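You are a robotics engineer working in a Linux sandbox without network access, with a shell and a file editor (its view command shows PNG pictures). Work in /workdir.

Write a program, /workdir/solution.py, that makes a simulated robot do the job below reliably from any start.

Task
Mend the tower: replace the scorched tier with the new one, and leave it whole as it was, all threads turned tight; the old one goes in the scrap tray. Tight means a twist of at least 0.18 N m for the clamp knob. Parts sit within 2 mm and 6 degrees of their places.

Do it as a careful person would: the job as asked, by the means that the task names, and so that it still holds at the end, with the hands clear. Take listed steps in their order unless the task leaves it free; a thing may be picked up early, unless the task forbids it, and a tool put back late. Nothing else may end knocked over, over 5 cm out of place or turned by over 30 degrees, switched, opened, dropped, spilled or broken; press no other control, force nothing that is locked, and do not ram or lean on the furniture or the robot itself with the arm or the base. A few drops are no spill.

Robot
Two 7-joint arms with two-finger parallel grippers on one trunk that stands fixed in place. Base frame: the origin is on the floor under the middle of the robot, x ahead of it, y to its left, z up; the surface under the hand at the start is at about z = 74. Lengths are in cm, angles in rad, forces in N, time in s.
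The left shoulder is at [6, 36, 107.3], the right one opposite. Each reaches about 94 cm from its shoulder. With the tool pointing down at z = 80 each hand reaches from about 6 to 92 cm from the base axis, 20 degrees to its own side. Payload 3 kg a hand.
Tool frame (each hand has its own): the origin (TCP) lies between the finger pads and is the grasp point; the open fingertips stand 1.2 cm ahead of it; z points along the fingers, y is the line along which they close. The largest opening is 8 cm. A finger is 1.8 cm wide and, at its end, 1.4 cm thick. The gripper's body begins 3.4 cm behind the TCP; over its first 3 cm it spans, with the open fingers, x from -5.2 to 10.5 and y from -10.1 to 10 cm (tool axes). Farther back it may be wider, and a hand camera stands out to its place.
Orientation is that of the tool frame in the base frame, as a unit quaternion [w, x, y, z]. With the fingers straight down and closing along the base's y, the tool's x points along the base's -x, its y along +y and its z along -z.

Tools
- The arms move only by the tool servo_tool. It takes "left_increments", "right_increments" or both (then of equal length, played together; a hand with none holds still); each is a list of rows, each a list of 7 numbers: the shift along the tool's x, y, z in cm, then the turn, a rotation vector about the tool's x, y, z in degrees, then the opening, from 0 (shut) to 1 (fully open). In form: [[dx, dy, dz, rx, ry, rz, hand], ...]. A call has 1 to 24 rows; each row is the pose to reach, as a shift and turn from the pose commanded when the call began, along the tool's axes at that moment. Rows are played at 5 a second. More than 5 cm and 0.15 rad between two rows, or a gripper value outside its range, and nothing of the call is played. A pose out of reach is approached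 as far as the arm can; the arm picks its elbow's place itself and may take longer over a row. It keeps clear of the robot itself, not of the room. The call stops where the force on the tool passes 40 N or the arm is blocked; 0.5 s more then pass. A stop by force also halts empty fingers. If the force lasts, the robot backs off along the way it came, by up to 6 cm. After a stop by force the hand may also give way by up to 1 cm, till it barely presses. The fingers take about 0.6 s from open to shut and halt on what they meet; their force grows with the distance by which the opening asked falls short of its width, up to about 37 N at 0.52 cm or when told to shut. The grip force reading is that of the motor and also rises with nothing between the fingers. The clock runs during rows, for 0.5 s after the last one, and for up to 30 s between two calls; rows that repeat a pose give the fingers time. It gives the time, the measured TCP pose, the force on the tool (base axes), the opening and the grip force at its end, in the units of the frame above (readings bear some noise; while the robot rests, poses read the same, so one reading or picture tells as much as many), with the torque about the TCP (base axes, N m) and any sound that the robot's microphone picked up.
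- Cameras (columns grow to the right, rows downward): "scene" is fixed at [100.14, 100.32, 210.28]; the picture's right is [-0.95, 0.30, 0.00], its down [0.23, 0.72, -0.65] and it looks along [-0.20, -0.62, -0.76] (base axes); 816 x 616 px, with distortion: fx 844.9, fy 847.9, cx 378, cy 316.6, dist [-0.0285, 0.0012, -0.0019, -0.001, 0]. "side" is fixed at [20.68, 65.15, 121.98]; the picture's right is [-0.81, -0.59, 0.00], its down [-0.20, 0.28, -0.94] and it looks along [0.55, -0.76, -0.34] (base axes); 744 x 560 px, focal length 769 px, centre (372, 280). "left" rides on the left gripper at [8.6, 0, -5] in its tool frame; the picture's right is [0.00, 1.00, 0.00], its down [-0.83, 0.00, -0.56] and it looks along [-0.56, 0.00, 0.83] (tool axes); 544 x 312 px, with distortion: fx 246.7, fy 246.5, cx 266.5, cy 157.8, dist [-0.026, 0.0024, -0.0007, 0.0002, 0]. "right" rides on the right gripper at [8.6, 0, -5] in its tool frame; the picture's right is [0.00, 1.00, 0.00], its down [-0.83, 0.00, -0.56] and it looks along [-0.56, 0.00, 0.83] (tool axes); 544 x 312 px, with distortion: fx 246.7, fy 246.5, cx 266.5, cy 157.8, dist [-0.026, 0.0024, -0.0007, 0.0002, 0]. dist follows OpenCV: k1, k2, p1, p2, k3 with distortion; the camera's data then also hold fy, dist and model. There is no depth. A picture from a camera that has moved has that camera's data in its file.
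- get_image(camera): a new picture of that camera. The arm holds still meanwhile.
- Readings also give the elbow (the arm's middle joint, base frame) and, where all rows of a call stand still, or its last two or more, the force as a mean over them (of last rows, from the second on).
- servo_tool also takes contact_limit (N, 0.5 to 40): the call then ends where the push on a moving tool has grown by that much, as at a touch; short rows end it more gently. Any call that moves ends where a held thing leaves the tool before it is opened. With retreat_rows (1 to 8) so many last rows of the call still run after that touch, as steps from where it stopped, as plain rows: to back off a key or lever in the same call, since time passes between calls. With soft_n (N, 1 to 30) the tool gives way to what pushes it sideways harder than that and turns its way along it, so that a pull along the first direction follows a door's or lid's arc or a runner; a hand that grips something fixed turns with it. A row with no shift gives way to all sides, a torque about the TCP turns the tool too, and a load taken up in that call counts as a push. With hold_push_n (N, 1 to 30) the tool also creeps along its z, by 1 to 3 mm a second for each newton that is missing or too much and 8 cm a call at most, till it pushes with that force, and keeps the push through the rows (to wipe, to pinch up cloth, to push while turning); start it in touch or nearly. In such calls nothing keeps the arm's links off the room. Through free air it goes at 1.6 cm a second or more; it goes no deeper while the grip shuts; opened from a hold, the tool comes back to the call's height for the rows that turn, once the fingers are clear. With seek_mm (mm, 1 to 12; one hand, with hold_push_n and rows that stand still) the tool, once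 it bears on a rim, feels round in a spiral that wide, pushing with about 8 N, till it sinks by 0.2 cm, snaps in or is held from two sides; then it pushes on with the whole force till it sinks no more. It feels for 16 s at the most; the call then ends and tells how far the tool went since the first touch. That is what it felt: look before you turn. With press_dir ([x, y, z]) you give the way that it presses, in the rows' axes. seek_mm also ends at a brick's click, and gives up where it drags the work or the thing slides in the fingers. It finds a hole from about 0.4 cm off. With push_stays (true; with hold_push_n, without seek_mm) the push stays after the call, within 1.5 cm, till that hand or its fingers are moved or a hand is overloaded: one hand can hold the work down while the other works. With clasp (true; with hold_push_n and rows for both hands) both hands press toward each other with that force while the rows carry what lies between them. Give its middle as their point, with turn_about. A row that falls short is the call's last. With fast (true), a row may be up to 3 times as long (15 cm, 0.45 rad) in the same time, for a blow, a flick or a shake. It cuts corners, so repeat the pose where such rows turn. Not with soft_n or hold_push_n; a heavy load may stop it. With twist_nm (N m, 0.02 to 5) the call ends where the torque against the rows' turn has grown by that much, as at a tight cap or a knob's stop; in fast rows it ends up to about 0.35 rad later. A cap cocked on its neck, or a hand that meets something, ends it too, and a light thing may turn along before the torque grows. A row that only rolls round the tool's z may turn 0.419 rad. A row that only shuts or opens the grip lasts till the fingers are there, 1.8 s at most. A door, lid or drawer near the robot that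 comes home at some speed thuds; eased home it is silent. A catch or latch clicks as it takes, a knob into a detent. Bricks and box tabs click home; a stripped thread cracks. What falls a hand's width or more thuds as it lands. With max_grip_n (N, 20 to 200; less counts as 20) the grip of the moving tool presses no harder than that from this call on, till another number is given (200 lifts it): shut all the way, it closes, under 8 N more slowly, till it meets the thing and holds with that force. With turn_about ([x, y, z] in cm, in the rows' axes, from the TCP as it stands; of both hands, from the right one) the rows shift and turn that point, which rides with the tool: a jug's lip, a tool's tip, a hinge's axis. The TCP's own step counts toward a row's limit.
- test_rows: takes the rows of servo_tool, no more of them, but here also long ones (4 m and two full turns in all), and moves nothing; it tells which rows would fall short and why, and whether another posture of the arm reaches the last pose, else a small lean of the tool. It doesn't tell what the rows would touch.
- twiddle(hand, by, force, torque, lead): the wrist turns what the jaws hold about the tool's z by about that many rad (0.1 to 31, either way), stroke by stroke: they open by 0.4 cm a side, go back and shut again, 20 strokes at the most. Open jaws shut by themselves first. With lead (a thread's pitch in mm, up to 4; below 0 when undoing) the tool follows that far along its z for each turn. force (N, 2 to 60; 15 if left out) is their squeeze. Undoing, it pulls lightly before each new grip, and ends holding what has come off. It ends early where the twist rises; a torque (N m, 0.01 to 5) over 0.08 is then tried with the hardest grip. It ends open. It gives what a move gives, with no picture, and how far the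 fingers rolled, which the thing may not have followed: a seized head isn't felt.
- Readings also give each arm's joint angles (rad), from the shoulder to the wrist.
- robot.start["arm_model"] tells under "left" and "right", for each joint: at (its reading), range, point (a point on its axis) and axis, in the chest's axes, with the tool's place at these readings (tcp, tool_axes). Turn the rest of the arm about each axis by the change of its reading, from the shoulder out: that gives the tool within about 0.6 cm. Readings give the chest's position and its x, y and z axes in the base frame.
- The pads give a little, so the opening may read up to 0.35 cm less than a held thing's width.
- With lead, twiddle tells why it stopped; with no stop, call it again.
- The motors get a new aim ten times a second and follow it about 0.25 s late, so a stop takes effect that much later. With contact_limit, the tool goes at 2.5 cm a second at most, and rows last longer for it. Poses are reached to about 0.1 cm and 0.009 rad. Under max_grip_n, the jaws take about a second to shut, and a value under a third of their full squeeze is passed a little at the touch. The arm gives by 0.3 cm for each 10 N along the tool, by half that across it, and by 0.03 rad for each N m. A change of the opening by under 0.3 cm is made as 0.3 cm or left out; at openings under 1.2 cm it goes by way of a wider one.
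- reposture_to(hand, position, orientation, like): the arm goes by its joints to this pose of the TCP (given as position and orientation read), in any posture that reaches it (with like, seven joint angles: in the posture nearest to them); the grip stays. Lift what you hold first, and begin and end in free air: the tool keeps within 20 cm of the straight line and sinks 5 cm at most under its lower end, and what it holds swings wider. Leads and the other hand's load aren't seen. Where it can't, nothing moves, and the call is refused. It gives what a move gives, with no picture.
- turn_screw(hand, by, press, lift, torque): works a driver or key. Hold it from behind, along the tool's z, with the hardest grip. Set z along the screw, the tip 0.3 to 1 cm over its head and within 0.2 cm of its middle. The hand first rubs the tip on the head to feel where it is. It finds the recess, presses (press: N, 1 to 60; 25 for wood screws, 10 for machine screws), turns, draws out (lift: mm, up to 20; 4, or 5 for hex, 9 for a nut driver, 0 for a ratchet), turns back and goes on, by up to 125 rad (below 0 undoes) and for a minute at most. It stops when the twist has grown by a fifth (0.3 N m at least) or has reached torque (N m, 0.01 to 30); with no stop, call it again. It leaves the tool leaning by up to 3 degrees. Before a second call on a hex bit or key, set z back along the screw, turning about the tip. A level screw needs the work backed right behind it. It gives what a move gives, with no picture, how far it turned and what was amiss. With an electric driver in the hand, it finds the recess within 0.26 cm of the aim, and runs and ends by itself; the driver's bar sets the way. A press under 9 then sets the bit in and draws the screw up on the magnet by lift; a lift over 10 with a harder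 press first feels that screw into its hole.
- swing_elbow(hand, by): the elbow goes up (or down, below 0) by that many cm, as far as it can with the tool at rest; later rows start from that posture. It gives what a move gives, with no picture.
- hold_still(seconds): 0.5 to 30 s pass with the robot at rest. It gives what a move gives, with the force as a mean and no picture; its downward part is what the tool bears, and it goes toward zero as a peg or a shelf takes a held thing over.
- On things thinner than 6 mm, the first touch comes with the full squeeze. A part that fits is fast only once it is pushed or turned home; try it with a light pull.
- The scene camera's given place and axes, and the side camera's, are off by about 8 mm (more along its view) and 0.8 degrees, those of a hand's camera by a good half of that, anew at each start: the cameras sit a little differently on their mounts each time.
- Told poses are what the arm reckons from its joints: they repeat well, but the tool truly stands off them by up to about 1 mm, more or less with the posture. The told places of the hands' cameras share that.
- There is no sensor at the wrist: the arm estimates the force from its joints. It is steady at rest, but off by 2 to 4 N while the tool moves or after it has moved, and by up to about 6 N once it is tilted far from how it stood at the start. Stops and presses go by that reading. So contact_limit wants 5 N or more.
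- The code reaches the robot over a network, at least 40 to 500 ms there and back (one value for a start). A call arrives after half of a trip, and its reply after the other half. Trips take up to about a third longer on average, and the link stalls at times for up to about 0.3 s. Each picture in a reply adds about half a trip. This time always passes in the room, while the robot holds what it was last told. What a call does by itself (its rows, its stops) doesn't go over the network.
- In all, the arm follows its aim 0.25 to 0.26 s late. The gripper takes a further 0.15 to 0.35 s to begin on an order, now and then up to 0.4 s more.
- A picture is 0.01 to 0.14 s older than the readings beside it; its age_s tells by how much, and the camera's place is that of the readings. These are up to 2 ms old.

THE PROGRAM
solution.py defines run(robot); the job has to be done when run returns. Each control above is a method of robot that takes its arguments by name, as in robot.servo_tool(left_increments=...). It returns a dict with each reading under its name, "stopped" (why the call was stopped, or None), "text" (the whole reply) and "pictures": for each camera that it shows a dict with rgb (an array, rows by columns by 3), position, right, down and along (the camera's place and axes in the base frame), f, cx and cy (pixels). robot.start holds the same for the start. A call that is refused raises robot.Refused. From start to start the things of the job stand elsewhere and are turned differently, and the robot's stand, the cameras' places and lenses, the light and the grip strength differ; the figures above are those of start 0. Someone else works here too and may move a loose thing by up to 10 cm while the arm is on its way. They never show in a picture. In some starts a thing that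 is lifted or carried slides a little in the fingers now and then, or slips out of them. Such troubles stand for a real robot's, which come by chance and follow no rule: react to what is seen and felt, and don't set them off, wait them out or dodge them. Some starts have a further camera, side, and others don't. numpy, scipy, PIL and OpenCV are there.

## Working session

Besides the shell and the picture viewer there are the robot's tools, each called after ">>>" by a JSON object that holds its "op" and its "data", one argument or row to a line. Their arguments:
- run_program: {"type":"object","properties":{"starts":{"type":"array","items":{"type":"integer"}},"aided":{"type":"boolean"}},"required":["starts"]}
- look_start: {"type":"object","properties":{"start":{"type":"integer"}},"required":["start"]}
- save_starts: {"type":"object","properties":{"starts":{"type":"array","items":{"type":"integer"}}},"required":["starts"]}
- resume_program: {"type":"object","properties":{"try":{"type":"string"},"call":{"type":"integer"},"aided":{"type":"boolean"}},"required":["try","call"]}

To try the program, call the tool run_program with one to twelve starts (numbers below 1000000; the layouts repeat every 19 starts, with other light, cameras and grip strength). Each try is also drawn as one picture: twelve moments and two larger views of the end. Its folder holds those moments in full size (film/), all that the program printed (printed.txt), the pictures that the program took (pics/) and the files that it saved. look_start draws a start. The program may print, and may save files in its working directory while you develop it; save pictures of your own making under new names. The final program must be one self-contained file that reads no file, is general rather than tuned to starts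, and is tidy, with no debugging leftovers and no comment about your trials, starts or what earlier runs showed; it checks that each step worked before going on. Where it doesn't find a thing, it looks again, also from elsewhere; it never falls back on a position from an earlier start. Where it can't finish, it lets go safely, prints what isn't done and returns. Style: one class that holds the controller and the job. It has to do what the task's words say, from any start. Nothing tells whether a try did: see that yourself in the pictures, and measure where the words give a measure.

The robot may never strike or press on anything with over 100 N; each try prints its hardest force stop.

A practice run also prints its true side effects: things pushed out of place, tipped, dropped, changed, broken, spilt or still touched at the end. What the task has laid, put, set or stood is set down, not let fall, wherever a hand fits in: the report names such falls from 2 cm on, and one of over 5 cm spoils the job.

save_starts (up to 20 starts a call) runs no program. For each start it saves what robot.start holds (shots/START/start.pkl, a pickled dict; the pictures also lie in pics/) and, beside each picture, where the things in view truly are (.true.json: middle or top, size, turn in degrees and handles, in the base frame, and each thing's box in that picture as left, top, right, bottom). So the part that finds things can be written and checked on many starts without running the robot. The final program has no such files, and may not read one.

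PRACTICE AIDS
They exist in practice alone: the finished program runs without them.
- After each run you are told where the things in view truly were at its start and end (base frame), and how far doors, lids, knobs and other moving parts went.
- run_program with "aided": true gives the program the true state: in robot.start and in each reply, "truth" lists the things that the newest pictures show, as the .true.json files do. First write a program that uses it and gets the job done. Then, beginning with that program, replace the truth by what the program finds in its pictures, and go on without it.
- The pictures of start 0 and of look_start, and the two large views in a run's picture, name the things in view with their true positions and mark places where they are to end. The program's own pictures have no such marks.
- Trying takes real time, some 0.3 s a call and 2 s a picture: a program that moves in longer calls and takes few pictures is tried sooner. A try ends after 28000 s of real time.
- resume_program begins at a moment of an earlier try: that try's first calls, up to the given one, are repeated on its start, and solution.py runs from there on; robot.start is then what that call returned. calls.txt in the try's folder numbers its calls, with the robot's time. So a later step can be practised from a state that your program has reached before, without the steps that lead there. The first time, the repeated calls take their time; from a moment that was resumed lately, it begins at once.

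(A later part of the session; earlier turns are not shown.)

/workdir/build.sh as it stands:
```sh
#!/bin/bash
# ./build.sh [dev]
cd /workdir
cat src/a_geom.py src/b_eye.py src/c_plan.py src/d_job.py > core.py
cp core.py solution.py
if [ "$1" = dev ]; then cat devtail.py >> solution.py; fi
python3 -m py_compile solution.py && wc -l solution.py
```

```bash
cd /workdir; cat src/d_job.py
```

```text
STROKE = 252.0
PITCH = 0.1
AJAR = 3.85
EASY_REACH = 78.0
PARKED = {"left": (41, 42, 130, 110, 90), "right": (40, -33, 131, -105, 90)}
OVERVIEWS = ((46, 14, 112, 180, 90), (60, 20, 108, 120, 90), (60, 0, 106, 180, 90), (48, 4, 104, 250, 90),
             (44, 26, 102, 180, 90))


class Mishap(Exception):
    """A step went wrong in a way that looking again and trying anew may mend."""


class Thing:
    """A loose part, the tray, the leaflet, or the foot with the parts on its rod; and where it was last seen."""

    def __init__(self, parts, pose=None, dropped=False):
        self.name, self.parts, self.pose, self.dropped = parts[0], parts, pose, dropped
        self.error, self.slack = 0.3, RESTING
        self.loose, self.least = self.name not in ("foot", "tray", "leaflet"), 15 if self.name == "knob" else 30

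    @property
    def model(self):
        return model_of(*self.parts)

    def seat(self, level=-1):
        """The pose of the part at this level, or of the topmost."""
        return self.pose @ frame(height_of(self.parts[:level]) * UP)

    def centre(self):
        """The middle of the topmost part."""
        return apply(self.seat(), model_of(self.parts[-1]).centre)

    def corners(self):
        """The corners of the topmost part."""
        return apply(self.seat(), model_of(self.parts[-1]).corners)

    def standing(self):
        return self.slack is RESTING and self.pose[2, 2] > 0.99 and self.pose[2, 3] < TABLE + 0.6

    def turn_from(self, heading):
        """How far its faces are turned from this heading."""
        return 0.0 if self.parts[-1] == "knob" else wrap(yaw_of(self.pose) - heading, 90)


def make_hand(start, name):
    """One arm: its build, its camera's mount as far as it is known, and what it is doing."""
    arm = start["arm_model"][name]
    points = np.add(start["chest position"], [*arm["point"], arm["tcp"]])
    tool = frame(points[-1], Rotation.from_matrix(np.transpose(arm["tool_axes"])).as_rotvec(degrees=True))
    return SimpleNamespace(name=name, side=np.sign(points[0, 1]), shoulder=points[0], points=points[:-1], tool=tool,
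                           axes=unit(np.array(arm["axis"])), zero=np.array(arm["at"]), ranges=np.array(arm["range"]),
                           mount=np.eye(4), doubt=0.4, grip=1.0, load=None, inside=False, shunned=[])


class Mender:
    """Controls both arms and does the job, moving one part at a time."""

    def __init__(self, robot):
        self.robot = robot
        self.hands = [make_hand(robot.start, name) for name in ("left", "right")]
        self.tower, self.tray = Thing(("foot", "scorched", *MENDED[2:])), Thing(("tray",))
        self.things, self.missing = [], [self.tower, self.tray, Thing(("new",)), Thing(("leaflet",))]
        self.tight = False
        self.note(robot.start)

    # Moving

    def note(self, reply):
        for hand in self.hands:
            hand.pose = frame(reply[f"{hand.name}_position"])
            hand.pose[:3, :3] = Rotation.from_quat(np.roll(reply[f"{hand.name}_orientation"], -1)).as_matrix()
            hand.stance, hand.opening = stance_of(hand.pose), reply[f"{hand.name}_opening"]
            hand.force, hand.angles = (np.array(reply[f"{hand.name}_{key}"]) for key in ("ft_force", "joint angles"))
        return reply["stopped"] or ""

    def play(self, hand, rows, **limits):
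        """Play the rows; gives why they were stopped, if they were."""
        stopped = self.note(self.robot.servo_tool(**{f"{hand.name}_increments": np.array(rows).tolist()}, **limits))
        if hand.load and ("left the tool" in stopped or hand.opening < hand.width - 0.5):
            thing = Thing((hand.load,), frame((*self.sole(hand)[:2], TABLE), hand.stance[3] * UP), dropped=True)
            hand.load = None
            self.lose(thing, f"slipped out of the {hand.name} hand")
        return stopped

    def rows_to(self, hand, stances):
        steps = np.linalg.inv(hand.pose) @ pose_of(np.asarray(stances))
        turns = Rotation.from_matrix(steps[:, :3, :3]).as_rotvec(degrees=True)
        return np.c_[steps[:, :3, 3], turns, np.full(len(steps), hand.grip)]

    def paced(self, hand, stances, pace=None):
        """The stance for each row on the way from where the hand is through these stances."""
        path = np.vstack([hand.stance, stances])
        path[:, 3] = np.unwrap(path[:, 3], period=360)
        return resample(path, pace or (2.5 if hand.load else 4.2), 7.0)

    def follow(self, hand, stances, pace=None, **limits):
        stances = self.paced(hand, stances, pace)
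        for first in range(0, len(stances), 24):
            stopped = self.play(hand, self.rows_to(hand, stances[first:first + 24]), **limits)
            if stopped or self.miss(hand, stances[first:first + 24][-1]) > 1.5:
                break
        return stopped

    def miss(self, hand, stance):
        return np.linalg.norm(hand.stance[:3] - stance[:3]) + 0.15 * np.abs(wrap(hand.stance[3:] - stance[3:])).sum()

    def shun(self, hand, stance, trouble):
        """Give the stance up, and keep away from it in later plans."""
        hand.shunned.append(stance)
        raise Mishap(f"the {hand.name} hand {trouble}")

    def check_reach(self, hand, *stances):
        if not legs(hand, self.paced(hand, stances), free=False):
            self.shun(hand, stances[0], "cannot reach in that way")

    def repose(self, hand, pose, angles):
        """Go by the joints to the pose, in this posture."""
        orientation = np.roll(Rotation.from_matrix(pose[:3, :3]).as_quat(), 1)
        self.note(self.robot.reposture_to(hand=hand.name, position=pose[:3, 3].tolist(),
                                          orientation=orientation.tolist(), like=angles.tolist()))

    def set_grip(self, hand, width):
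        if abs(hand.grip - width / 8) > 0.01:
            hand.grip = width / 8
            self.play(hand, [[0, 0, 0, 0, 0, 0, hand.grip]])

    def load_points(self, hand):
        if not hand.load:
            return np.zeros((0, 3))
        corners = model_of(hand.load).corners
        return apply(hand.hold, box(*np.linspace(corners.min(0), corners.max(0), 3).T))

    def route(self, hand, goal):
        """The legs of the best path to the stance that the arm can follow."""
        paths = routes(hand, hand.stance, goal, terrain(self.obstacles(), 1.5), self.load_points(hand))
        return next(filter(None, (legs(hand, self.paced(hand, path[1:])) for path in paths)), [])

    def travel(self, hand, goal):
        """Take the hand through free air to the stance, by way of its first posture if no other way leads there."""
        if self.miss(hand, goal) < 0.5:
            return
        route = self.route(hand, goal)
        if not route and self.route(altered(hand, angles=hand.zero, stance=stance_of(hand.tool)), goal):
            self.follow(hand, [shifted(hand.stance, up=max(TABLE + 30 - hand.stance[2], 1.0))])
            if hand.stance[2] > TABLE + 25:
                self.repose(hand, hand.tool, hand.zero)
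            route = self.route(hand, goal)
        for angles, leg in route:
            if angles is not None:
                self.repose(hand, hand.pose, angles)
            if leg and (self.follow(hand, leg) or self.miss(hand, leg[-1]) > 1.5):
                break
        if self.miss(hand, goal) > 1.5:
            self.shun(hand, goal, "did not get where it was going")

    def settle(self, hand, stance, **limits):
        """Go straight to the stance, and make good what the arm falls short of it."""
        for _ in range(3):
            self.follow(hand, [stance], **limits)
            if self.miss(hand, stance) < 0.15:
                break
        if self.miss(hand, stance) > 0.6:
            self.shun(hand, stance, "was held up on its way in")

    def entry(self, hand, stance):
        """Where the hand begins to come in along its fingers to the stance."""
        entries = np.array([shifted(stance, back) for back in (10.5, 8.0, 6.0, 4.5)])
        return entries[np.argmin(posture(hand, pose_of(entries))[0].clip(0, 9) + (0, 1.5, 3, 4.5))]

    def clearance(self, points):
        """How far a part with these corners has to rise to be clear of the table, or of the rod."""
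        on_rod = np.linalg.norm(points[:, :2].mean(0) - self.tower.pose[:2, 3]) < 2.5
        return max(TABLE + (ROD_TIP + 1.3 if on_rod else 3.0) - points[:, 2].min(), 1.0)

    def back_off(self, hand):
        """Get the hand, and what it holds, out from among the parts."""
        if hand.inside and hand.load:
            goal = shifted(hand.stance, up=self.clearance(apply(hand.pose, self.load_points(hand))))
            self.follow(hand, [goal], pace=1.2)
            if self.miss(hand, goal) > 0.9:
                raise Mishap(f"the {hand.load} part does not come up")
        elif hand.inside:
            self.set_grip(hand, min(hand.opening + 1.8, 8.0))
            self.follow(hand, [self.entry(hand, hand.stance)], pace=2.5)
        hand.inside = False

    def park(self, hand):
        self.travel(hand, np.array(PARKED[hand.name], float))

    def make_room(self, hand):
        self.park(self.hands[hand is self.hands[0]])

    # Seeing

    def named(self, name):
        return next((thing for thing in self.things if thing.name == name), None)

    def obstacles(self, *without):
        return [thing for thing in self.things + self.missing if thing.pose is not None and thing not in without]

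    def scene(self, without=None):
        return [(thing.model, thing.pose) for thing in self.things if thing is not without]

    def lose(self, thing, how):
        """Note that the thing has to be looked for; a loose part may lie anyhow now."""
        self.things = [other for other in self.things if other is not thing]
        self.missing.append(thing)
        thing.slack = LEANING if thing.loose else RESTING
        raise Mishap(f"the {thing.name} part {how}")

    def blinds(self, hand, pose):
        """What the hand hides from its own camera."""
        pad = frame((0, hand.opening / 2, 0))
        fingers = [(finger_model(), pose @ frame(turn=turn * UP) @ pad) for turn in (0, 180)]
        return fingers + ([(model_of(hand.load), pose @ hand.hold)] if hand.load else [])

    def view(self, hand, reply=None):
        picture = (reply or self.robot.get_image(camera=hand.name))["pictures"][hand.name]
        hand.view = make_view(picture, hand.mount, hand.doubt, self.blinds(hand, hand.pose))
        hand.lens = np.linalg.inv(hand.pose) @ hand.view.pose
        return hand.view

    def look(self, hand):
        """Take a picture and bring all that it shows up to date; gives each thing's fit."""
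        view = self.view(hand)
        if hand.load:
            self.check_hold(hand, view)
        return {thing: self.refresh(view, thing) for thing in self.things}

    def refresh(self, view, thing):
        found = fit([view], thing.model, thing.pose, self.scene(thing), thing.slack)
        if found.count >= thing.least and found.support < 0.55 and thing.slack is RESTING and thing.name != "leaflet":
            found = self.seek([view], thing, 13) or found
        thing.error = min(thing.error + 0.01, max(thing.error, 0.2))
        shift = np.linalg.norm(found.pose[:3, 3] - thing.pose[:3, 3])
        if trusted(found, thing.least) and (found.error < thing.error or shift > 2 * found.error + 0.05):
            thing.pose, thing.error = found.pose, found.error
        return found

    def watch(self, hand, thing, limit):
        """Look, and make sure that the thing has not moved by more than the limit; gives whether it was seen well."""
        before, yaw = thing.centre(), yaw_of(thing.pose)
        found = self.look(hand)[thing]
        if found.count >= thing.least and found.support < 0.3:
            self.lose(thing, "is no longer where it was")
        if np.linalg.norm(thing.centre() - before) > limit or abs(thing.turn_from(yaw)) > 10:
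            raise Mishap(f"the {thing.name} part has been moved")
        return trusted(found, thing.least) and found.error < 0.35 + 3 * hand.doubt

    def places_for(self, thing, radius):
        """Where the thing may be: on the table, and if it has fallen, on other things or on the rod."""
        places = GRID[30 if thing.name == "leaflet" else 0:].reshape(-1, 3)
        if thing.pose is not None:
            places = places[np.linalg.norm(places[:, :2] - thing.pose[:2, 3], axis=1) < radius]
        leaflets = [other for other in self.things if other.name == "leaflet" and other is not thing]
        places = places[ground(terrain(leaflets, 0), places) == TABLE]
        if thing.slack is RESTING:
            return places
        places[:, 2] = ground(terrain(self.things, 0), places)
        return np.r_[places, apply(self.tower.pose, box([0], [0], np.arange(height_of(self.tower.parts), ROD_TIP)))]

    def seek(self, views, thing, radius=np.inf):
        """The best fit of the thing in the views, within the radius of where it was; None if none is good."""
        model, scene, places = thing.model, self.scene(thing), self.places_for(thing, radius)
        turns = {"leaflet": range(-12, 13, 3), "tray": range(0, 180, 10), "knob": [0]}.get(thing.name, range(0, 90, 10))
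        lies, starts = [[frame(turn=turn * UP) for turn in turns]], []
        if thing.slack is LEANING:
            lies += [[pose @ resting(model, 180) for pose in lies[0]],
                     [frame(turn=turn * UP) @ resting(model, 90) for turn in HEADINGS]]
            starts = [thing.pose, self.tower.seat(len(self.tower.parts)) @ frame(THREAD * (thing.name == "knob") * UP)]
        for view in views:
            clear = unexplained(view, scene)
            starts += [pose for poses in lies for pose in likely_poses(view, clear, model, poses, places)]
        fits = [fit(views, model, pose, scene, slack) for pose in starts for slack in {RESTING, thing.slack}]
        least = 110 if thing is self.tray else 15 if thing.name == "knob" else 60
        return max((found for found in fits if trusted(found, least) and self.has_room(thing, found.pose)),
                   key=merit, default=None)

    def has_room(self, thing, pose):
        """Whether the thing, posed so, would be clear of the table and of the other parts."""
        corners = apply(pose, thing.model.corners)
        others = [other for other in self.things if other is not thing and other.name not in ("tray", "leaflet")]
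        free = corners[:, 2] > ground(terrain(others, 0), corners) - 0.9
        return corners[:, 2].min() > TABLE - 0.6 and free.mean() > 0.7

    def identify(self, views):
        """Find in one camera's views what is missing."""
        for thing in list(self.missing):
            if views and (found := self.seek(views, thing)):
                self.missing.remove(thing)
                thing.pose, thing.error, thing.slack = found.pose, found.error, found.slack
                if thing.loose and self.tower in self.things and self.seated(thing):
                    self.tower.parts += thing.parts
< truncated lines 297-513 >
...thing.pose[:3, 2])
        hand.width = RISE[name] if endwise else width_of(name)
        self.set_grip(hand, hand.width - 0.75)
        if not -0.3 < hand.opening - hand.width < 0.3 + BOSS * abs(endwise):
            self.shun(hand, stance, f"did not close on the {name} part")
        centre, heading = thing.centre() + (hand.stance[2] - height) * UP, hand.stance[3] + 90 * endwise
        pose = frame(centre, heading * UP) @ frame(turn=(0, 90 if endwise else tilt_of(thing.pose, heading), 0))
        hand.hold = np.linalg.inv(pose_of(hand.stance)) @ pose
        hand.hold[1, 3] = 0.0
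        hand.hold = hand.hold @ frame(-model.centre)
        hand.load, hand.rest = name, frame(turn=90 * endwise * UP) @ resting(model, tilt)
        if thing is self.tower:
            thing.parts, self.tight = thing.parts[:-1], False
        else:
            self.things.remove(thing)
        self.back_off(hand)
        self.look(hand)

    def sole(self, hand):
        """The middle of the side of the load that it is to rest on."""
        return (hand.pose @ hand.hold @ np.linalg.inv(hand.rest))[:3, 3]

    def placing(self, hand, point, heading):
        """The stance that rests the load on the point."""
        sole = hand.hold @ np.linalg.inv(hand.rest)
        stance = np.r_[0, 0, 0, heading, np.degrees(np.arctan2(-sole[2, 2], sole[0, 2]))]
        stance[:3] = point - pose_of(stance)[:3, :3] @ sole[:3, 3]
        return stance

    def lower(self, hand, level):
        """Let the load down till it touches, a little past this level at most; gives the gap that is left."""
        for _ in range(2):
            self.follow(hand, [shifted(hand.stance, up=level - 0.12 - self.sole(hand)[2])], pace=0.5, contact_limit=7)
            if self.sole(hand)[2] < level + 0.15:
                break
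        return self.sole(hand)[2] - level

    def set_down(self, hand, point, heading, tray=None):
        """Rest the load on the table, or in the tray."""
        if tray:
            self.inspect(hand, tray, self.placing(hand, point, heading))
            point = apply(tray.pose, TRAY_FLOOR * UP)
        hover = self.placing(hand, point + (4.0 if tray else 2.5) * UP, heading)
        self.travel(hand, hover)
        self.watch(hand, tray, 0.8) if tray else self.look(hand)
        hand.inside = True
        self.follow(hand, [self.placing(hand, point + 1.8 * UP, heading)], pace=1.2)
        if self.lower(hand, point[2]) > (0.45 if hand.tries else 1.6):
            self.shun(hand, hand.stance, "met something as it came down")
        thing = Thing((hand.load,), frame(point, hand.stance[3] * UP) @ hand.rest)
        hand.load = None
        self.things.append(thing)
        self.back_off(hand)
        self.watch(hand, thing, np.inf)

    def put_aside(self, hand):
        """Set the load down on the handiest spot; if not upright, so that it can be taken again to be righted."""
        hand.tries = 0
        self.back_off(hand)
        (spots, hindrances), maps = self.free_spots(hand.load), self.maps()
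        stances = np.pad(spots, ((0, 0), (0, 2)))[:, None] + [self.placing(hand, 0, heading) for heading in HEADINGS]
        costs = (self.cost(hand, stances, maps) + (wrap(HEADINGS - hand.stance[3]) / 90) ** 2
                 + (hindrances + 0.06 * np.linalg.norm(spots - self.sole(hand), axis=1))[:, None])
        if hand.rest[2, 2] < 0.5:
            tops = HEADINGS + np.degrees(np.arctan2(hand.rest[1, 2], hand.rest[0, 2] + 1e-6))
            regrasps = [grasp_stances((STEEPEST, 2.4), spots, tops), grasp_stances((FLATTEST, 2.4), spots, tops + 180)]
            later = [self.cost(other, stances, maps) for other, stances in product(self.hands, regrasps)]
            costs += 2 * np.min(later, axis=0).clip(0, 15)
        spot, heading = cheapest(costs)
        if np.isinf(costs.min()):
            raise Mishap(f"there is no place for the {hand.load} part")
        self.set_down(hand, spots[spot], HEADINGS[heading])

    def thread_on(self, hand, heading):
        """Slide the load down the rod onto its seat."""
        tower, knob = self.tower, hand.load == "knob"

        def aim(height):
            face = heading + (0 if knob else wrap(yaw_of(tower.pose) - heading, 90))
            return self.placing(hand, apply(tower.pose, height * UP), face)

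        level = height_of(tower.parts) + THREAD * knob
        self.inspect(hand, tower, aim(level))
        self.travel(hand, aim(ROD_TIP + 2.0))
        self.watch(hand, tower, 0.5)
        self.check_reach(hand, aim(level))
        hand.inside = True
        self.settle(hand, aim(ROD_TIP + 0.5))
        for attempt in range(6):
            gap = self.lower(hand, TABLE + level)
            if gap < 0.25:
                break
            if gap < 0.9 and attempt % 2 and not knob:
                self.nest(hand)
            else:
                self.feel_in(hand, 4.0 if gap > ROD_TIP - level - 0.9 else 2.5)
        if not -0.35 < gap < 0.25 or np.linalg.norm(self.sole(hand)[:2] - tower.pose[:2, 3]) > 0.8:
            name = hand.load
            self.put_aside(hand)
            self.lose(self.named(name), "does not go down the rod")
        tower.parts, hand.load = (*tower.parts, hand.load), None
        if tower.parts[-1] == "new":
            self.draw_near(hand)
        self.back_off(hand)
        self.watch(hand, tower, np.inf)

    def draw_near(self, hand):
        """Slide the foot a little closer by the tier in the fingers, if the knob would be at the end of the reach."""
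        way = min((other.shoulder[:2] - self.tower.pose[:2, 3] for other in self.hands), key=np.linalg.norm)
        excess, start = np.linalg.norm(way) - EASY_REACH, hand.stance
        if excess > 0.3:
            self.follow(hand, [start + np.pad(min(excess, 3.0) * unit(way), (0, 3))], pace=0.25, contact_limit=25)
            self.tower.pose = frame((*(hand.stance - start)[:2], 0)) @ self.tower.pose

    def feel_in(self, hand, width):
        """Press down lightly and feel round for the hole."""
        self.play(hand, [[0, 0, 0, 0, 0, 0, hand.grip]] * 2, hold_push_n=8, seek_mm=width,
                  press_dir=(-hand.pose[2, :3]).tolist())

    def nest(self, hand):
        """Turn the load to and fro about the rod, so that it drops over the boss below it."""
        point = self.sole(hand) - 0.15 * UP
        self.follow(hand, [self.placing(hand, point, hand.stance[3] + turn) for turn in (5, -5, 0)], contact_limit=15)

    def stroke(self, hand, turn, squeeze):
        """Turn the knob clockwise by this many degrees, and go back with open fingers."""
        turns, hand.grip = np.linspace(0, turn, 12), AJAR / 8
        rows = [[0, 0, PITCH * angle / 360, 0, 0, angle, (width_of("knob") - squeeze) / 8] for angle in turns]
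        back = [[0, 0, PITCH * turn / 360, 0, 0, angle, hand.grip] for angle in turns[::-1]]
        if self.play(hand, rows + back):
            raise Mishap("the hand was stopped as it turned the knob")

    def unscrew(self, hand):
        """Undo the knob till a light pull lifts it."""
        self.set_grip(hand, AJAR)
        for count in range(1, 17):
            self.stroke(hand, -STROKE, 0.55 if count == 1 else 0.3)
            if count * STROKE / 360 * PITCH > THREAD:
                self.set_grip(hand, 2.2)
                stance, force = hand.stance, hand.force[2]
                stopped = self.follow(hand, [shifted(stance, up=0.7)], pace=0.1, contact_limit=7)
                if not stopped and hand.force[2] > force - 8:
                    return
                self.follow(hand, [stance])
                self.set_grip(hand, AJAR)
        raise Mishap("the knob does not come off")

    def knob_gap(self, hand, stance):
        """Look how high the knob stands over the lid."""
        tower = self.tower
        view = self.inspect(hand, tower, stance)
        below = [(model_of(*tower.parts[:-1]), tower.pose), *self.scene(tower)]
        found = fit([view], model_of("knob"), tower.seat() @ frame(0.3 * UP), below, (0.1, 0.1, 0.5, 0.1, 0.1, 3.0))
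        if found.count >= 10 and found.support >= 0.55:
            return found.pose[2, 3] - tower.seat()[2, 3]
        knob, tower.parts = Thing(("knob",), tower.seat()), tower.parts[:-1]
        self.lose(knob, "is not on the rod")

    def tighten(self):
        """Run the knob down its thread till the twist rises, and give it a last firm turn."""
        site = self.site("knob", self.tower)
        hand, grasp = self.ways("knob")[site.costs.min(1).argmin()]
        stance = np.r_[site.point + grasp[1] * UP, middle_heading(hand, site.point) + STROKE / 2, 90]
        self.make_room(hand)
        gap = np.clip(self.knob_gap(hand, stance), 0, THREAD)
        self.close_in(hand, self.tower, np.r_[self.tower.seat()[:3, 3] + (grasp[1] + gap) * UP, stance[3:]])
        self.set_grip(hand, AJAR)
        for _ in range(int(gap / PITCH * 360 / STROKE)):
            self.stroke(hand, STROKE, 0.25)
        self.follow(hand, [hand.stance - (0, 0, 0, 50, 0)])
        stops = 0
        for torque in (0.26, 0.26, 0.26, 0.24, 0.22, 0.22):
            reply = self.robot.twiddle(hand=hand.name, by=8.0, force=20, torque=torque, lead=10 * PITCH)
            stops, hand.grip = stops + 1 if "twist" in self.note(reply) else 0, hand.opening / 8
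            if stops == 2:
                self.settle(hand, np.r_[hand.stance[:2], site.point[2] + grasp[1], stance[3] - STROKE / 2, 90])
                self.set_grip(hand, width_of("knob") - 0.75)
                self.follow(hand, [hand.stance - (0, 0, 0.3, turn, 0) for turn in (0, 50)])
                break
        self.back_off(hand)
        self.tight = self.knob_gap(hand, shifted(hand.stance, -8)) < 0.2 and stops == 2
        if not self.tight:
            raise Mishap("the knob is not tight yet")

    # The job

    def scrapped(self):
        tier = self.named("scorched")
        return bool(tier) and self.tray in self.things and all(
            np.abs(apply(np.linalg.inv(self.tray.pose), tier.centre())) < (5.0, 3.5, 3.6))

    def astray(self, thing):
        """Whether the thing has to be picked up and set down properly."""
        return thing.dropped if thing.name == "scorched" and self.scrapped() else not thing.standing()

    def fetch(self, thing):
        """Pick up a standing part, or the topmost one of the tower; or else what is in the way."""
        name, without = thing.parts[-1], [thing] if thing.loose else []
        source = self.site(name, thing)
        if not (plan := self.plan(name, source, *without)):
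            return self.tidy(thing if np.isinf(source.costs.min()) else self.tray if name == "scorched" else self.tower)
        (hand, grasp), heading, *_ = plan
        if name == "knob" and thing is self.tower:
            heading = middle_heading(hand, source.point) - STROKE / 2
        hand.grasp, hand.tries = grasp, 3
        self.pick(hand, thing, grasp_stances(grasp, thing.seat()[None, :3, 3], np.array([heading]))[0, 0])

    def tidy(self, hindered):
        """Pick up this thing, or the loose part nearest to it that can be had, to stand it somewhere handier."""
        hindered.dropped = False
        gaps = {thing: np.linalg.norm(thing.centre() - hindered.centre()) for thing in self.things if thing.loose}
        for thing in sorted((thing for thing in gaps if gaps[thing] < 22), key=gaps.get):
            stances, tilts, drawbacks = map(np.array, zip(*righting_grasps(thing.name, thing.pose)))
            lift = self.clearance(thing.corners())
            costs = drawbacks + [self.cost(hand, stances, self.maps(thing), lift) for hand in self.hands]
            hand, best = cheapest(costs)
            if np.isfinite(costs.min()):
                self.hands[hand].tries = 0
                return self.pick(self.hands[hand], thing, stances[best], tilts[best])
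        self.lose(hindered, "is out of the hands' reach")

    def deliver(self, hand):
        """Bring what the hand holds to where it belongs, or to a spot on the way there."""
        point, ways, plan = self.sole(hand), self.ways(hand.load), None
        if hand.tries > 1:
            middle = middle_heading(hand, point, hand.grasp[0])
            costs = [[0 if other is hand and grasp == hand.grasp else np.inf] for other, grasp in ways]
            windings = np.full((len(ways), 1), wrap(hand.stance[3] - middle) + wrap(middle - 180))
            plan = self.plan(hand.load, SimpleNamespace(point=point, headings=hand.stance[3:4], costs=np.array(costs),
                                                        windings=windings))
        if not plan:
            return self.put_aside(hand)
        hand.tries -= 1
        _, _, goal, point, heading = plan
        if goal is self.tower:
            self.thread_on(hand, heading)
        else:
            self.set_down(hand, point, heading, goal)

    def step(self):
        """Do the next thing that the job needs."""
        for hand in self.hands:
            self.back_off(hand)
        parts, laden = self.tower.parts, [hand for hand in self.hands if hand.load]
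        if self.missing:
            self.survey(self.missing[0])
        elif laden:
            self.deliver(laden[0])
        elif astray := [thing for thing in self.things if self.astray(thing)]:
            self.tidy(astray[0])
        elif parts != MENDED[:len(parts)]:
            self.fetch(self.tower)
        elif not self.scrapped():
            self.fetch(self.named("scorched"))
        elif parts != MENDED:
            self.fetch(self.named(MENDED[len(parts)]))
        else:
            self.tighten()

    def undone(self):
        """What is left of the job."""
        checks = {"the scorched tier is not in the tray": self.scrapped(),
                  "the tower is not put together with the new tier": self.tower.parts == MENDED,
                  "the knob is not tight": self.tight}
        return [words for words, done in checks.items() if not done]

    def attempt(self, action, *arguments):
        """Do the action; gives whether it went without a mishap."""
        try:
            action(*arguments)
            return True
        except (Mishap, self.robot.Refused) as mishap:
            print(f"Mishap: {mishap}.")
            return False

    def let_go(self, hand):
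        """Put down what the hand holds, and take it clear."""
        self.back_off(hand)
        if hand.load:
            self.put_aside(hand)
        self.park(hand)

    def work(self):
        for hand in self.hands:
            self.identify([self.view(hand, self.robot.start)])
        steps = setbacks = 0
        while self.undone() and steps < 100 and setbacks < 18:
            steps += 1
            setbacks += not self.attempt(self.step)
        for hand in sorted(self.hands, key=lambda hand: hand.stance[2]):
            any(self.attempt(self.let_go, hand) for _ in range(4))
        print(f"Not done: {'; '.join(self.undone())}." if self.undone() else "The tower is mended.")


def run(robot):
    Mender(robot).work()
```

```bash
cd /workdir; sed -n 295,515p src/d_job.py
```

```text
                if thing.loose and self.tower in self.things and self.seated(thing):
                    self.tower.parts += thing.parts
                else:
                    self.things.append(thing)

    def seated(self, thing):
        """Whether the part sits in the next place on the rod."""
        x, y, z = apply(np.linalg.inv(self.tower.seat(len(self.tower.parts))), thing.pose[:3, 3])
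        return (np.hypot(x, y) < 0.6 and -0.3 < z < 0.3 + THREAD * (thing.name == "knob") and thing.pose[2, 2] > 0.98
                and abs(thing.turn_from(yaw_of(self.tower.pose))) < 8)

    def lookouts(self, thing):
        """Hands and groups of stances from which to look for the thing: over where it was, then farther off."""
        hands = [hand for hand in self.hands if hand.load] or self.hands
        if thing.pose is not None:
            point = np.r_[thing.centre()[:2], TABLE + 20]
            for back, hand in product((0, 9), sorted(hands, key=lambda hand: np.linalg.norm(hand.pose[:3, 3] - point))):
                above = point + back * (unit(hand.shoulder - point) + 0.5 * UP)
                stances = np.array([np.r_[above, middle_heading(hand, above) + turn, 90] for turn in (100, 0, -100)])
                yield hand, stances[np.isfinite(posture(hand, pose_of(stances))[0])]
        for stance, hand in product(OVERVIEWS, hands):
            yield hand, [np.multiply(stance, (1, hand.side, 1, hand.side, 1.0))]

    def survey(self, thing):
        """Look for the thing from one place after another."""
        for hand, stances in self.lookouts(thing):
            if len(stances) and self.attempt(self.make_room, hand):
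                views = [self.view(hand) for stance in stances if self.attempt(self.travel, hand, stance)]
                self.identify(views)
            if thing not in self.missing:
                return
        if thing.name != "leaflet":
            raise Mishap(f"the {thing.name} part is nowhere to be seen")
        self.missing.remove(thing)

    def outlooks(self, hand, thing, stance):
        """Stances near this one and turned like it that show the thing, the best first."""
        shifts = box((-5, 0, 5, 9.5, 15, 20), (-9, -4.5, 0, 4.5, 9), (2, 5.5, 10.5, 15))
        shifts = shifts @ [-toward(stance[3]), toward(stance[3] + 90), UP]
        stances = np.vstack([self.entry(hand, stance), stance + np.pad(shifts, ((0, 0), (0, 2)))])
        poses = pose_of(stances)
        strain, _, arm = posture(hand, poses)
        points = np.concatenate([hand_points(poses, self.load_points(hand)), arm], -2)
        clear = (points[..., 2] > np.maximum(ground(terrain(self.obstacles(), 1.5), points), TABLE + 1)).all(1)
        points, normals, _ = (values[:80] for values in thing.model.skin)
        points, normals, worth = apply(thing.pose, points), normals @ thing.pose[:3, :3].T, {}
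        for k in np.flatnonzero(clear & np.isfinite(strain)):
            camera = altered(hand.view, pose=poses[k] @ hand.lens)
            sights = points - camera.pose[:3, 3]
            distances, facing = np.linalg.norm(sights, axis=1), (sights * normals).sum(1) < 0
            depths, _ = cast(self.scene(thing) + self.blinds(hand, poses[k]), camera.pose[:3, 3], unit(sights))
            share = (in_picture(camera, project(camera, points), 10) & (depths > distances))[facing].mean()
            if share > 0.25:
                worth[k] = (min(share, 0.8) - 0.01 * distances.mean() - 0.03 * strain[k]
                            - 0.012 * np.linalg.norm(stances[k] - stances[0]))
        return stances[sorted(worth, key=worth.get, reverse=True)]

    def inspect(self, hand, thing, stance):
        """Look at the thing from near the stance, and from elsewhere till it is seen well."""
        tried = []
        for outlook in self.outlooks(hand, thing, stance):
            if len(tried) < 3 and all(np.linalg.norm(outlook - other) > 6 for other in tried):
                tried.append(outlook)
                self.travel(hand, outlook)
                thing.error = max(thing.error, 0.5)
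                if self.watch(hand, thing, 1.0 + 5 * hand.doubt):
                    return hand.view
        hand.shunned.append(stance)
        self.lose(thing, "cannot be made out")

    def calibrate(self, hand, target):
        """Find how the camera sits on its mount, from three sides of the target or of a part that suits better."""
        def drawback(thing):
            gaps = [np.linalg.norm(point[:2] - thing.centre()[:2]) for point in (hand.shoulder, *hand.shunned)]
            return max(gaps[0], 74) + 10 * (np.sum(np.less(gaps, 3)) + (thing.name == "knob")) + (thing is not target)

        thing = min((thing for thing in self.things if thing.loose or thing is self.tower), key=drawback)
        top = np.r_[thing.centre()[:2], thing.corners()[:, 2].max()]
        views = [self.inspect(hand, thing, np.r_[top, middle_heading(hand, top) + turn, 90]) for turn in (100, 0, -100)]
        found = fit(views, thing.model, thing.pose, self.scene(thing), thing.slack)
        if not trusted(found):
            self.lose(thing, "looks different from each side")
        hand.mount, hand.lens, hand.doubt = hand.mount @ found.mount, hand.lens @ found.mount, 0.03
        thing.pose, thing.error = found.pose, found.error

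    def check_hold(self, hand, view):
        """See whether the load has slid in the fingers."""
        bare = altered(view, blinds=view.blinds[:2])
        model, fits = model_of(hand.load), []
        for x, z, tilt in [(0, 0, 0), *product((-0.7, 0.7), (-0.7, 0.7), (-8, 8))]:
            start = hand.pose @ frame((x, 0, z), (0, tilt, 0)) @ hand.hold
            fits.append(fit([bare], model, start, self.scene(), HELD, hand.pose[:3, :3]))
            if fits[0].support > 0.65:
                break
        found = max(fits, key=merit)
        if found.count >= 25 and found.support > 0.85:
            hold = np.linalg.inv(hand.pose) @ found.pose
            turn = Rotation.from_matrix(hold[:3, :3] @ hand.hold[:3, :3].T).as_rotvec(degrees=True)
            slid = frame(turn=turn * (0, 1, 0)) @ hand.hold
            slid[[0, 2], 3] = hold[[0, 2], 3]
            if np.abs(apply(slid, model.corners) - apply(hand.hold, model.corners)).max() > 0.4:
                hand.hold, view.blinds = slid, [*bare.blinds, (model, found.pose)]
        elif found.count >= 60 and found.support < 0.45 and hand.tries:
            hand.tries = 0
            raise Mishap(f"the {hand.load} part has turned in the fingers")

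    # Planning

    def maps(self, *without):
        return [terrain(self.obstacles(*without), margin) for margin in (0.5, 1.5, 3.5)]

    def cost(self, hand, stances, maps, lift=3.0):
        """What speaks against working at these stances, mishaps so far included."""
        mishaps = sum((np.abs(wrap(stances - stance)) < (12, 12, 16, 20, 8)).all(-1) for stance in hand.shunned)
        return effort(hand, stances, maps, lift) + 8 * mishaps

    def ways(self, name):
        return list(product(self.hands, grasps_for(name, False)))

    def efforts(self, name, points, headings, maps, on_rod=False):
        """For each way (hand, grasp), point and heading: the cost of working there and the wrist's winding."""
        ways, grasps = self.ways(name), grasps_for(name, on_rod)
        costs = np.full((len(ways), len(points), len(headings)), np.inf)
        windings, lift = np.zeros(costs.shape), max(TABLE + ROD_TIP + 1.5 - points[0, 2], 2.0) if on_rod else 3.0
        for k, (hand, grasp) in enumerate(ways):
            if grasp in grasps:
                costs[k] = grasps[grasp] + self.cost(hand, grasp_stances(grasp, points, headings), maps, lift)
                middle = middle_heading(hand, points, grasp[0])[:, None]
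                windings[k] = wrap(headings - middle) + wrap(middle - 180)
        return costs, windings

    def site(self, name, thing, *without):
        """The point, headings, costs and windings for this part on the rod, in the tray, or as it stands."""
        pose = thing.seat(MENDED.index(name) if name in MENDED else 1) if thing is self.tower else thing.pose
        point, headings, extra = pose[:3, 3], HEADINGS if name == "knob" else yaw_of(pose) + 90.0 * np.arange(4), 0.0
        if thing is self.tray:
            point, headings = apply(pose, TRAY_FLOOR * UP), yaw_of(pose) + HEADINGS
            from_above = [[0 if pitch > 60 else np.inf] for _, (pitch, _) in self.ways(name)]
            extra = 4 * np.abs(toward(HEADINGS)[:, 0]) + from_above
        costs, windings = self.efforts(name, point[None], headings, self.maps(thing, *without), thing is self.tower)
        return SimpleNamespace(point=point, headings=headings, costs=costs[:, 0] + extra, windings=windings[:, 0])

    def free_spots(self, name, *without):
        """Free spots on the table for this part, and how much each is in the way of the hands' further work."""
        radius, things = 0.65 * width_of(name), self.obstacles(*without)
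        spots = SPOTS[ground(terrain(things, radius + 3), SPOTS) == TABLE]
        costs = np.zeros(len(spots))
        for thing in things:
            if thing.name != "leaflet":
                part = thing.name if thing.loose else "new"
                site = self.site(part, thing, *without)
                way, heading = cheapest(site.costs)
                stance = grasp_stances(self.ways(part)[way][1], site.point[None], site.headings)[0, heading]
                lane = np.vstack([hand_points(pose_of(shifted(stance, back))) for back in (0, 3.5, 7, 10.5)])
                lane = lane[lane[:, 2] < TABLE + RISE[name] + 2.5]
                gaps = np.linalg.norm(spots[:, None, :2] - lane[:, :2], axis=2).min(1, initial=99)
                costs += (6 if thing.loose else 15) * (gaps < radius + 2.5)
        return spots, costs

    def plan(self, name, source, *without):
        """The best way to bring the part from the source to where it belongs, by way of a spot on the table if need be.

        Gives the way, the heading to take it from, the tower or tray (None for a spot), and the point and
        heading to put it at; or nothing, where there is no way.
        """
        ways, goal = self.ways(name), self.tray if name == "scorched" else self.tower
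        target = self.site(name, goal, *without)
        stiffness = np.array([0.5 if grasp[0] > 60 else 1.5 for _, grasp in ways])

        def turning(site, windings):
            turn = (site.windings[:, None, None] - windings[..., None]) / 90
            return site.costs[:, None, None] + stiffness[:, None, None, None] * turn ** 2

        direct = turning(source, target.windings[:, None])[:, 0] + target.costs[..., None]
        best = direct.min() if goal is self.tray or self.tower.parts == MENDED[:MENDED.index(name)] else np.inf
        if best > 6:
            spots, hindrances = self.free_spots(name, *without)
            costs, windings = self.efforts(name, spots, HEADINGS, self.maps(*without))
            first, second = turning(source, windings), (turning(target, windings).min(-1) + costs).min(0)
            second = np.tile(second.reshape(len(spots), 4, -1).min(1), 4)
            detours = 0.04 * sum(np.linalg.norm(spots - site.point, axis=1) for site in (source, target))
            totals = 5 + first.min(-1) + costs + second + (hindrances + detours)[:, None]
            if totals.min() < best:
                way, spot, last = cheapest(totals)
                return ways[way], source.headings[first[way, spot, last].argmin()], None, spots[spot], HEADINGS[last]
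        if np.isinf(best):
            return None
        way, last, first = cheapest(direct)
        return ways[way], source.headings[first], goal, target.point, target.headings[last]

    # Handling

    def close_in(self, hand, thing, stance):
        """Bring the open fingers to the stance at the thing's topmost part, following it as it is seen better."""
        centre, yaw = thing.centre(), yaw_of(thing.pose)

        def aim():
            return stance_of(frame(thing.centre(), thing.turn_from(yaw) * UP) @ frame(-centre) @ pose_of(stance))

        self.make_room(hand)
        self.set_grip(hand, 8.0)
        if hand.doubt > 0.1:
            self.calibrate(hand, thing)
        self.inspect(hand, thing, aim())
        self.travel(hand, self.entry(hand, aim()))
        self.check_reach(hand, aim(), shifted(aim(), up=self.clearance(thing.corners())))
        hand.inside = True
        self.follow(hand, [shifted(aim(), 4.5)], pace=2.5)
        self.watch(hand, thing, 0.7)
        self.settle(hand, aim(), contact_limit=12)

    def pick(self, hand, thing, stance, tilt=0):
        """Take the thing's topmost part and lift it clear, to be set down at this tilt."""
        name, model = thing.parts[-1], model_of(thing.parts[-1])
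        self.close_in(hand, thing, stance)
        height = hand.stance[2]
        if name == "knob" and thing is self.tower:
            self.unscrew(hand)
        endwise = np.round(toward(stance[3] + 90) @ thing.pose[:3, 2])
        hand.width = RISE[name] if endwise else width_of(name)
        self.set_grip(hand, hand.width - 0.75)
```

```bash
cd /workdir; cat devtail.py | head -120; cat lg.sh; cat ky.py
```

```text
# ---- development only ----
import os as _os, pickle as _pk, time as _tm, traceback as _tb, sys as _sys
np.set_printoptions(precision=2, suppress=True, linewidth=200)
RESUME = None
NAMES = {"foot": "tower foot", "new": "new tier", "socket": "socket tier", "charger": "charger tier", "lid": "tower lid",
         "knob": "clamp knob", "scorched": "scorched tier", "tray": "scrap tray", "leaflet": "tower leaflet"}


class Tap:
    def __init__(self, robot, out):
        self.r, self.out, self.Refused, self.start = robot, out, robot.Refused, robot.start
        self.truth, self.t, self.n, self.np = {}, robot.start.get("time", 0), 0, 0
        self.take(robot.start)

    def log(self, *a):
        print("%5.0f" % self.t, *a, file=self.out, flush=True)

    def take(self, rep):
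        self.t = rep.get("time", self.t)
        for t in rep.get("truth") or []:
            if "centre" in t:
                old = self.truth.get(t["name"])
                if old and t["name"] in NAMES.values() and t["name"] not in getattr(self, "held", ()) and np.linalg.norm(np.subtract(old["centre"], t["centre"])) > 1.5:
                    self.log("   TRUTH", t["name"], old["centre"], "->", t["centre"], t["yaw"], t["tilt"], "hands", rep.get("left_position"), rep.get("right_position"))
                self.truth[t["name"]] = t
        return rep

    def __getattr__(self, name):
        if name == "held":
            raise AttributeError
        def call(**kw):
            rep = self.take(getattr(self.r, name)(**kw))
            self.n += 1
            h = "left" if "left_increments" in kw or "left" in (kw.get("hand"), kw.get("camera")) else "right"
            if name == "test_rows":
                if "short by" in rep["text"] or self.n < 8:
                    self.log("   test", rep["text"][:260])
            elif name != "get_image":
                opts = {k: v for k, v in kw.items() if "incre" not in k and k not in ("press_dir", "position", "orientation", "like", "hand")}
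                self.log("   #%d" % self.n, name[:5], h[0], len(kw.get(h + "_increments", [])), opts or "", rep[h + "_position"], "F", rep[h + "_ft_force"], "T%.2f" % rep[h + "_torque"][2], "o", rep[h + "_opening"],
                         "q", np.round(rep[h + "_joint angles"], 1).tolist(), "e%.0f" % rep[h + "_elbow"][1], (rep["stopped"] or "").split("): ")[-1][:60], rep.get("fingers rolled", ""))
            return rep
        return call


class Dev(Mender):
    fits = []

    def err(self, name, pose):
        t = self.robot.truth.get(NAMES[name])
        if not t:
            return "%s %s y%.0f" % (name, pose[:3, 3], yaw_of(pose))
        c, tilt = apply(pose, model_of(name).centre), np.degrees(np.arccos(np.clip(pose[2, 2], -1, 1)))
        return "%s %s y%.0f" % (name[:4], c - t["centre"], wrap(yaw_of(pose) - t["yaw"], 90)) + (" tilt%d/%d" % (tilt, t["tilt"]) if max(tilt, t["tilt"]) > 1.5 else "")

    def view(self, hand, reply=None):
        reply = reply or self.robot.get_image(camera=hand.name)
        v = super().view(hand, reply)
        self.robot.np += 1
        if SAVE:
            p = reply["pictures"][hand.name]
            _pk.dump(dict(p, mount=hand.mount, doubt=hand.doubt, tool=hand.pose, opening=hand.opening, load=(hand.load,) if hand.load else None, hold=getattr(hand, "hold", None),
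                          piles=[vars(p) for p in self.things], missing=[vars(p) for p in self.missing], truth=dict(self.robot.truth)), open("v%03d.pkl" % self.robot.np, "wb"))
        return v

    def look(self, hand):
        try:
            self.fits = []
            return super().look(hand)
        finally:
            self.robot.log("  look v%03d" % self.robot.np, hand.stance.round(), "|", "; ".join(self.fits))

    def refresh(self, view, thing):
        before = thing.pose
        f = super().refresh(view, thing)
        if f.count >= 15 and thing.name != "leaflet":
            self.fits.append("%s n%d s%.2f e%.2f%s" % (self.err(thing.name, thing.pose), f.count, f.support, f.error, "" if thing.pose is before else "*"))
        return f

    def check_hold(self, hand, view):
        bare = SimpleNamespace(**{**vars(view), "blinds": view.blinds[:2]})
        f = fit([bare], model_of(hand.load), hand.pose @ hand.hold, self.scene(), HELD, hand.pose[:3, :3])
        old = hand.hold
        w = f.pose @ np.linalg.inv(hand.pose @ hand.hold)
        try:
            super().check_hold(hand, view)
        finally:
            self.fits.append("HOLD n%d s%.2f d%s r%s%s %s" % (f.count, f.support, (np.linalg.inv(hand.pose) @ f.pose - old)[:3, 3], (Rotation.from_matrix(w[:3, :3]).as_rotvec(degrees=True) @ hand.pose[:3, :3]).round(1),
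                                                     "" if hand.hold is old else " SLID", self.err(hand.load, hand.pose @ hand.hold)))

    def identify(self, views):
        super().identify(views)
        self.robot.log(" identify v%03d" % self.robot.np, [self.err(p.name, p.pose) + " e%.1f" % p.error + "L" * (p.slack is LEANING) for p in self.things], "missing", [p.name for p in self.missing])

    def calibrate(self, hand, thing):
        super().calibrate(hand, thing)
        self.robot.log(" calibrated", hand.mount[:3, 3], Rotation.from_matrix(hand.mount[:3, :3]).as_rotvec(degrees=True), self.err(thing.name, thing.pose))

    def plan(self, name, *a):
        r = super().plan(name, *a)
        if not r:
            return self.robot.log(" plan", name, "NO WAY")
        self.robot.log(" plan", name, r[0][0].name, r[0][1], "from %.0f" % wrap(r[1]), "to", r[2].name if r[2] else "spot", r[3][:2], "%.0f" % wrap(r[4]))
        return r

    def pick(self, hand, thing, stance, tilt=0):
        self.robot.log(" pick", thing.parts[-1], hand.name, stance, "tilt", tilt)
        return super().pick(hand, thing, stance, tilt)

    def play(self, hand, rows, **limits):
        self.robot.held = [NAMES[hand.load]] if hand.load else []
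        return super().play(hand, rows, **limits)

    def travel(self, hand, goal):
        if DROP and hand.load and hand.tries:
            rng = self.__dict__.setdefault("rng", np.random.default_rng(int(abs(sum(self.robot.start["left_position"])) * 100)))
            done = self.__dict__.setdefault("dropped", [])
            if hand.load not in done and len(done) < DROP and rng.random() < (0.7 if hand.load == "knob" else 0.4):
#!/bin/bash
# lg.sh run from to [width]: log between robot times, compact
awk -v a=$2 -v b=$3 '$1>=a && $1<=b' runs/$1/log.txt | sed -E "s/ q \[[^]]*\] e-?[0-9]+//; s/\{'contact_limit': ([0-9]+)\}/c\1/; s/the force on the tool changed by as much as was asked/TOUCH/; s/; the com.*//; s/ +/ /g; s/\[ /[/g; s/servo //" | grep -v "^ *[0-9]* STEP" | cut -c1-${4:-210}
import sys,glob
from t6 import *
for r in sorted(sum([glob.glob('runs/'+a) for a in sys.argv[1:]],[])):
    out=[];last=None
    for f in sorted(glob.glob(r+'/v*.pkl')):
        p=pickle.load(open(f,'rb'));t=p['truth'].get('tower foot');k=p['truth'].get('clamp knob');l=p['truth'].get('tower lid')
        if not t or not k or k['centre'][2]<87: continue
        c=(round(wrap(k['yaw']-t['yaw'])),k['centre'][2],bool(p['load']))
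        if c!=last: out.append('v%s %d z%.1f%s'%(f[-6:-4],c[0],c[1],'H'*c[2]))
        last=c
    tw=[l.split()[-1] for l in open(r+'/log.txt') if 'twidd' in l]
    print(r[9:],'; '.join(out),tw)
```

```bash
cd /workdir; grep -n "^DROP\|^SAVE" devtail.py; ./build.sh dev
```

```text
164:SAVE = True
165:DROP = 0
1717 solution.py
```

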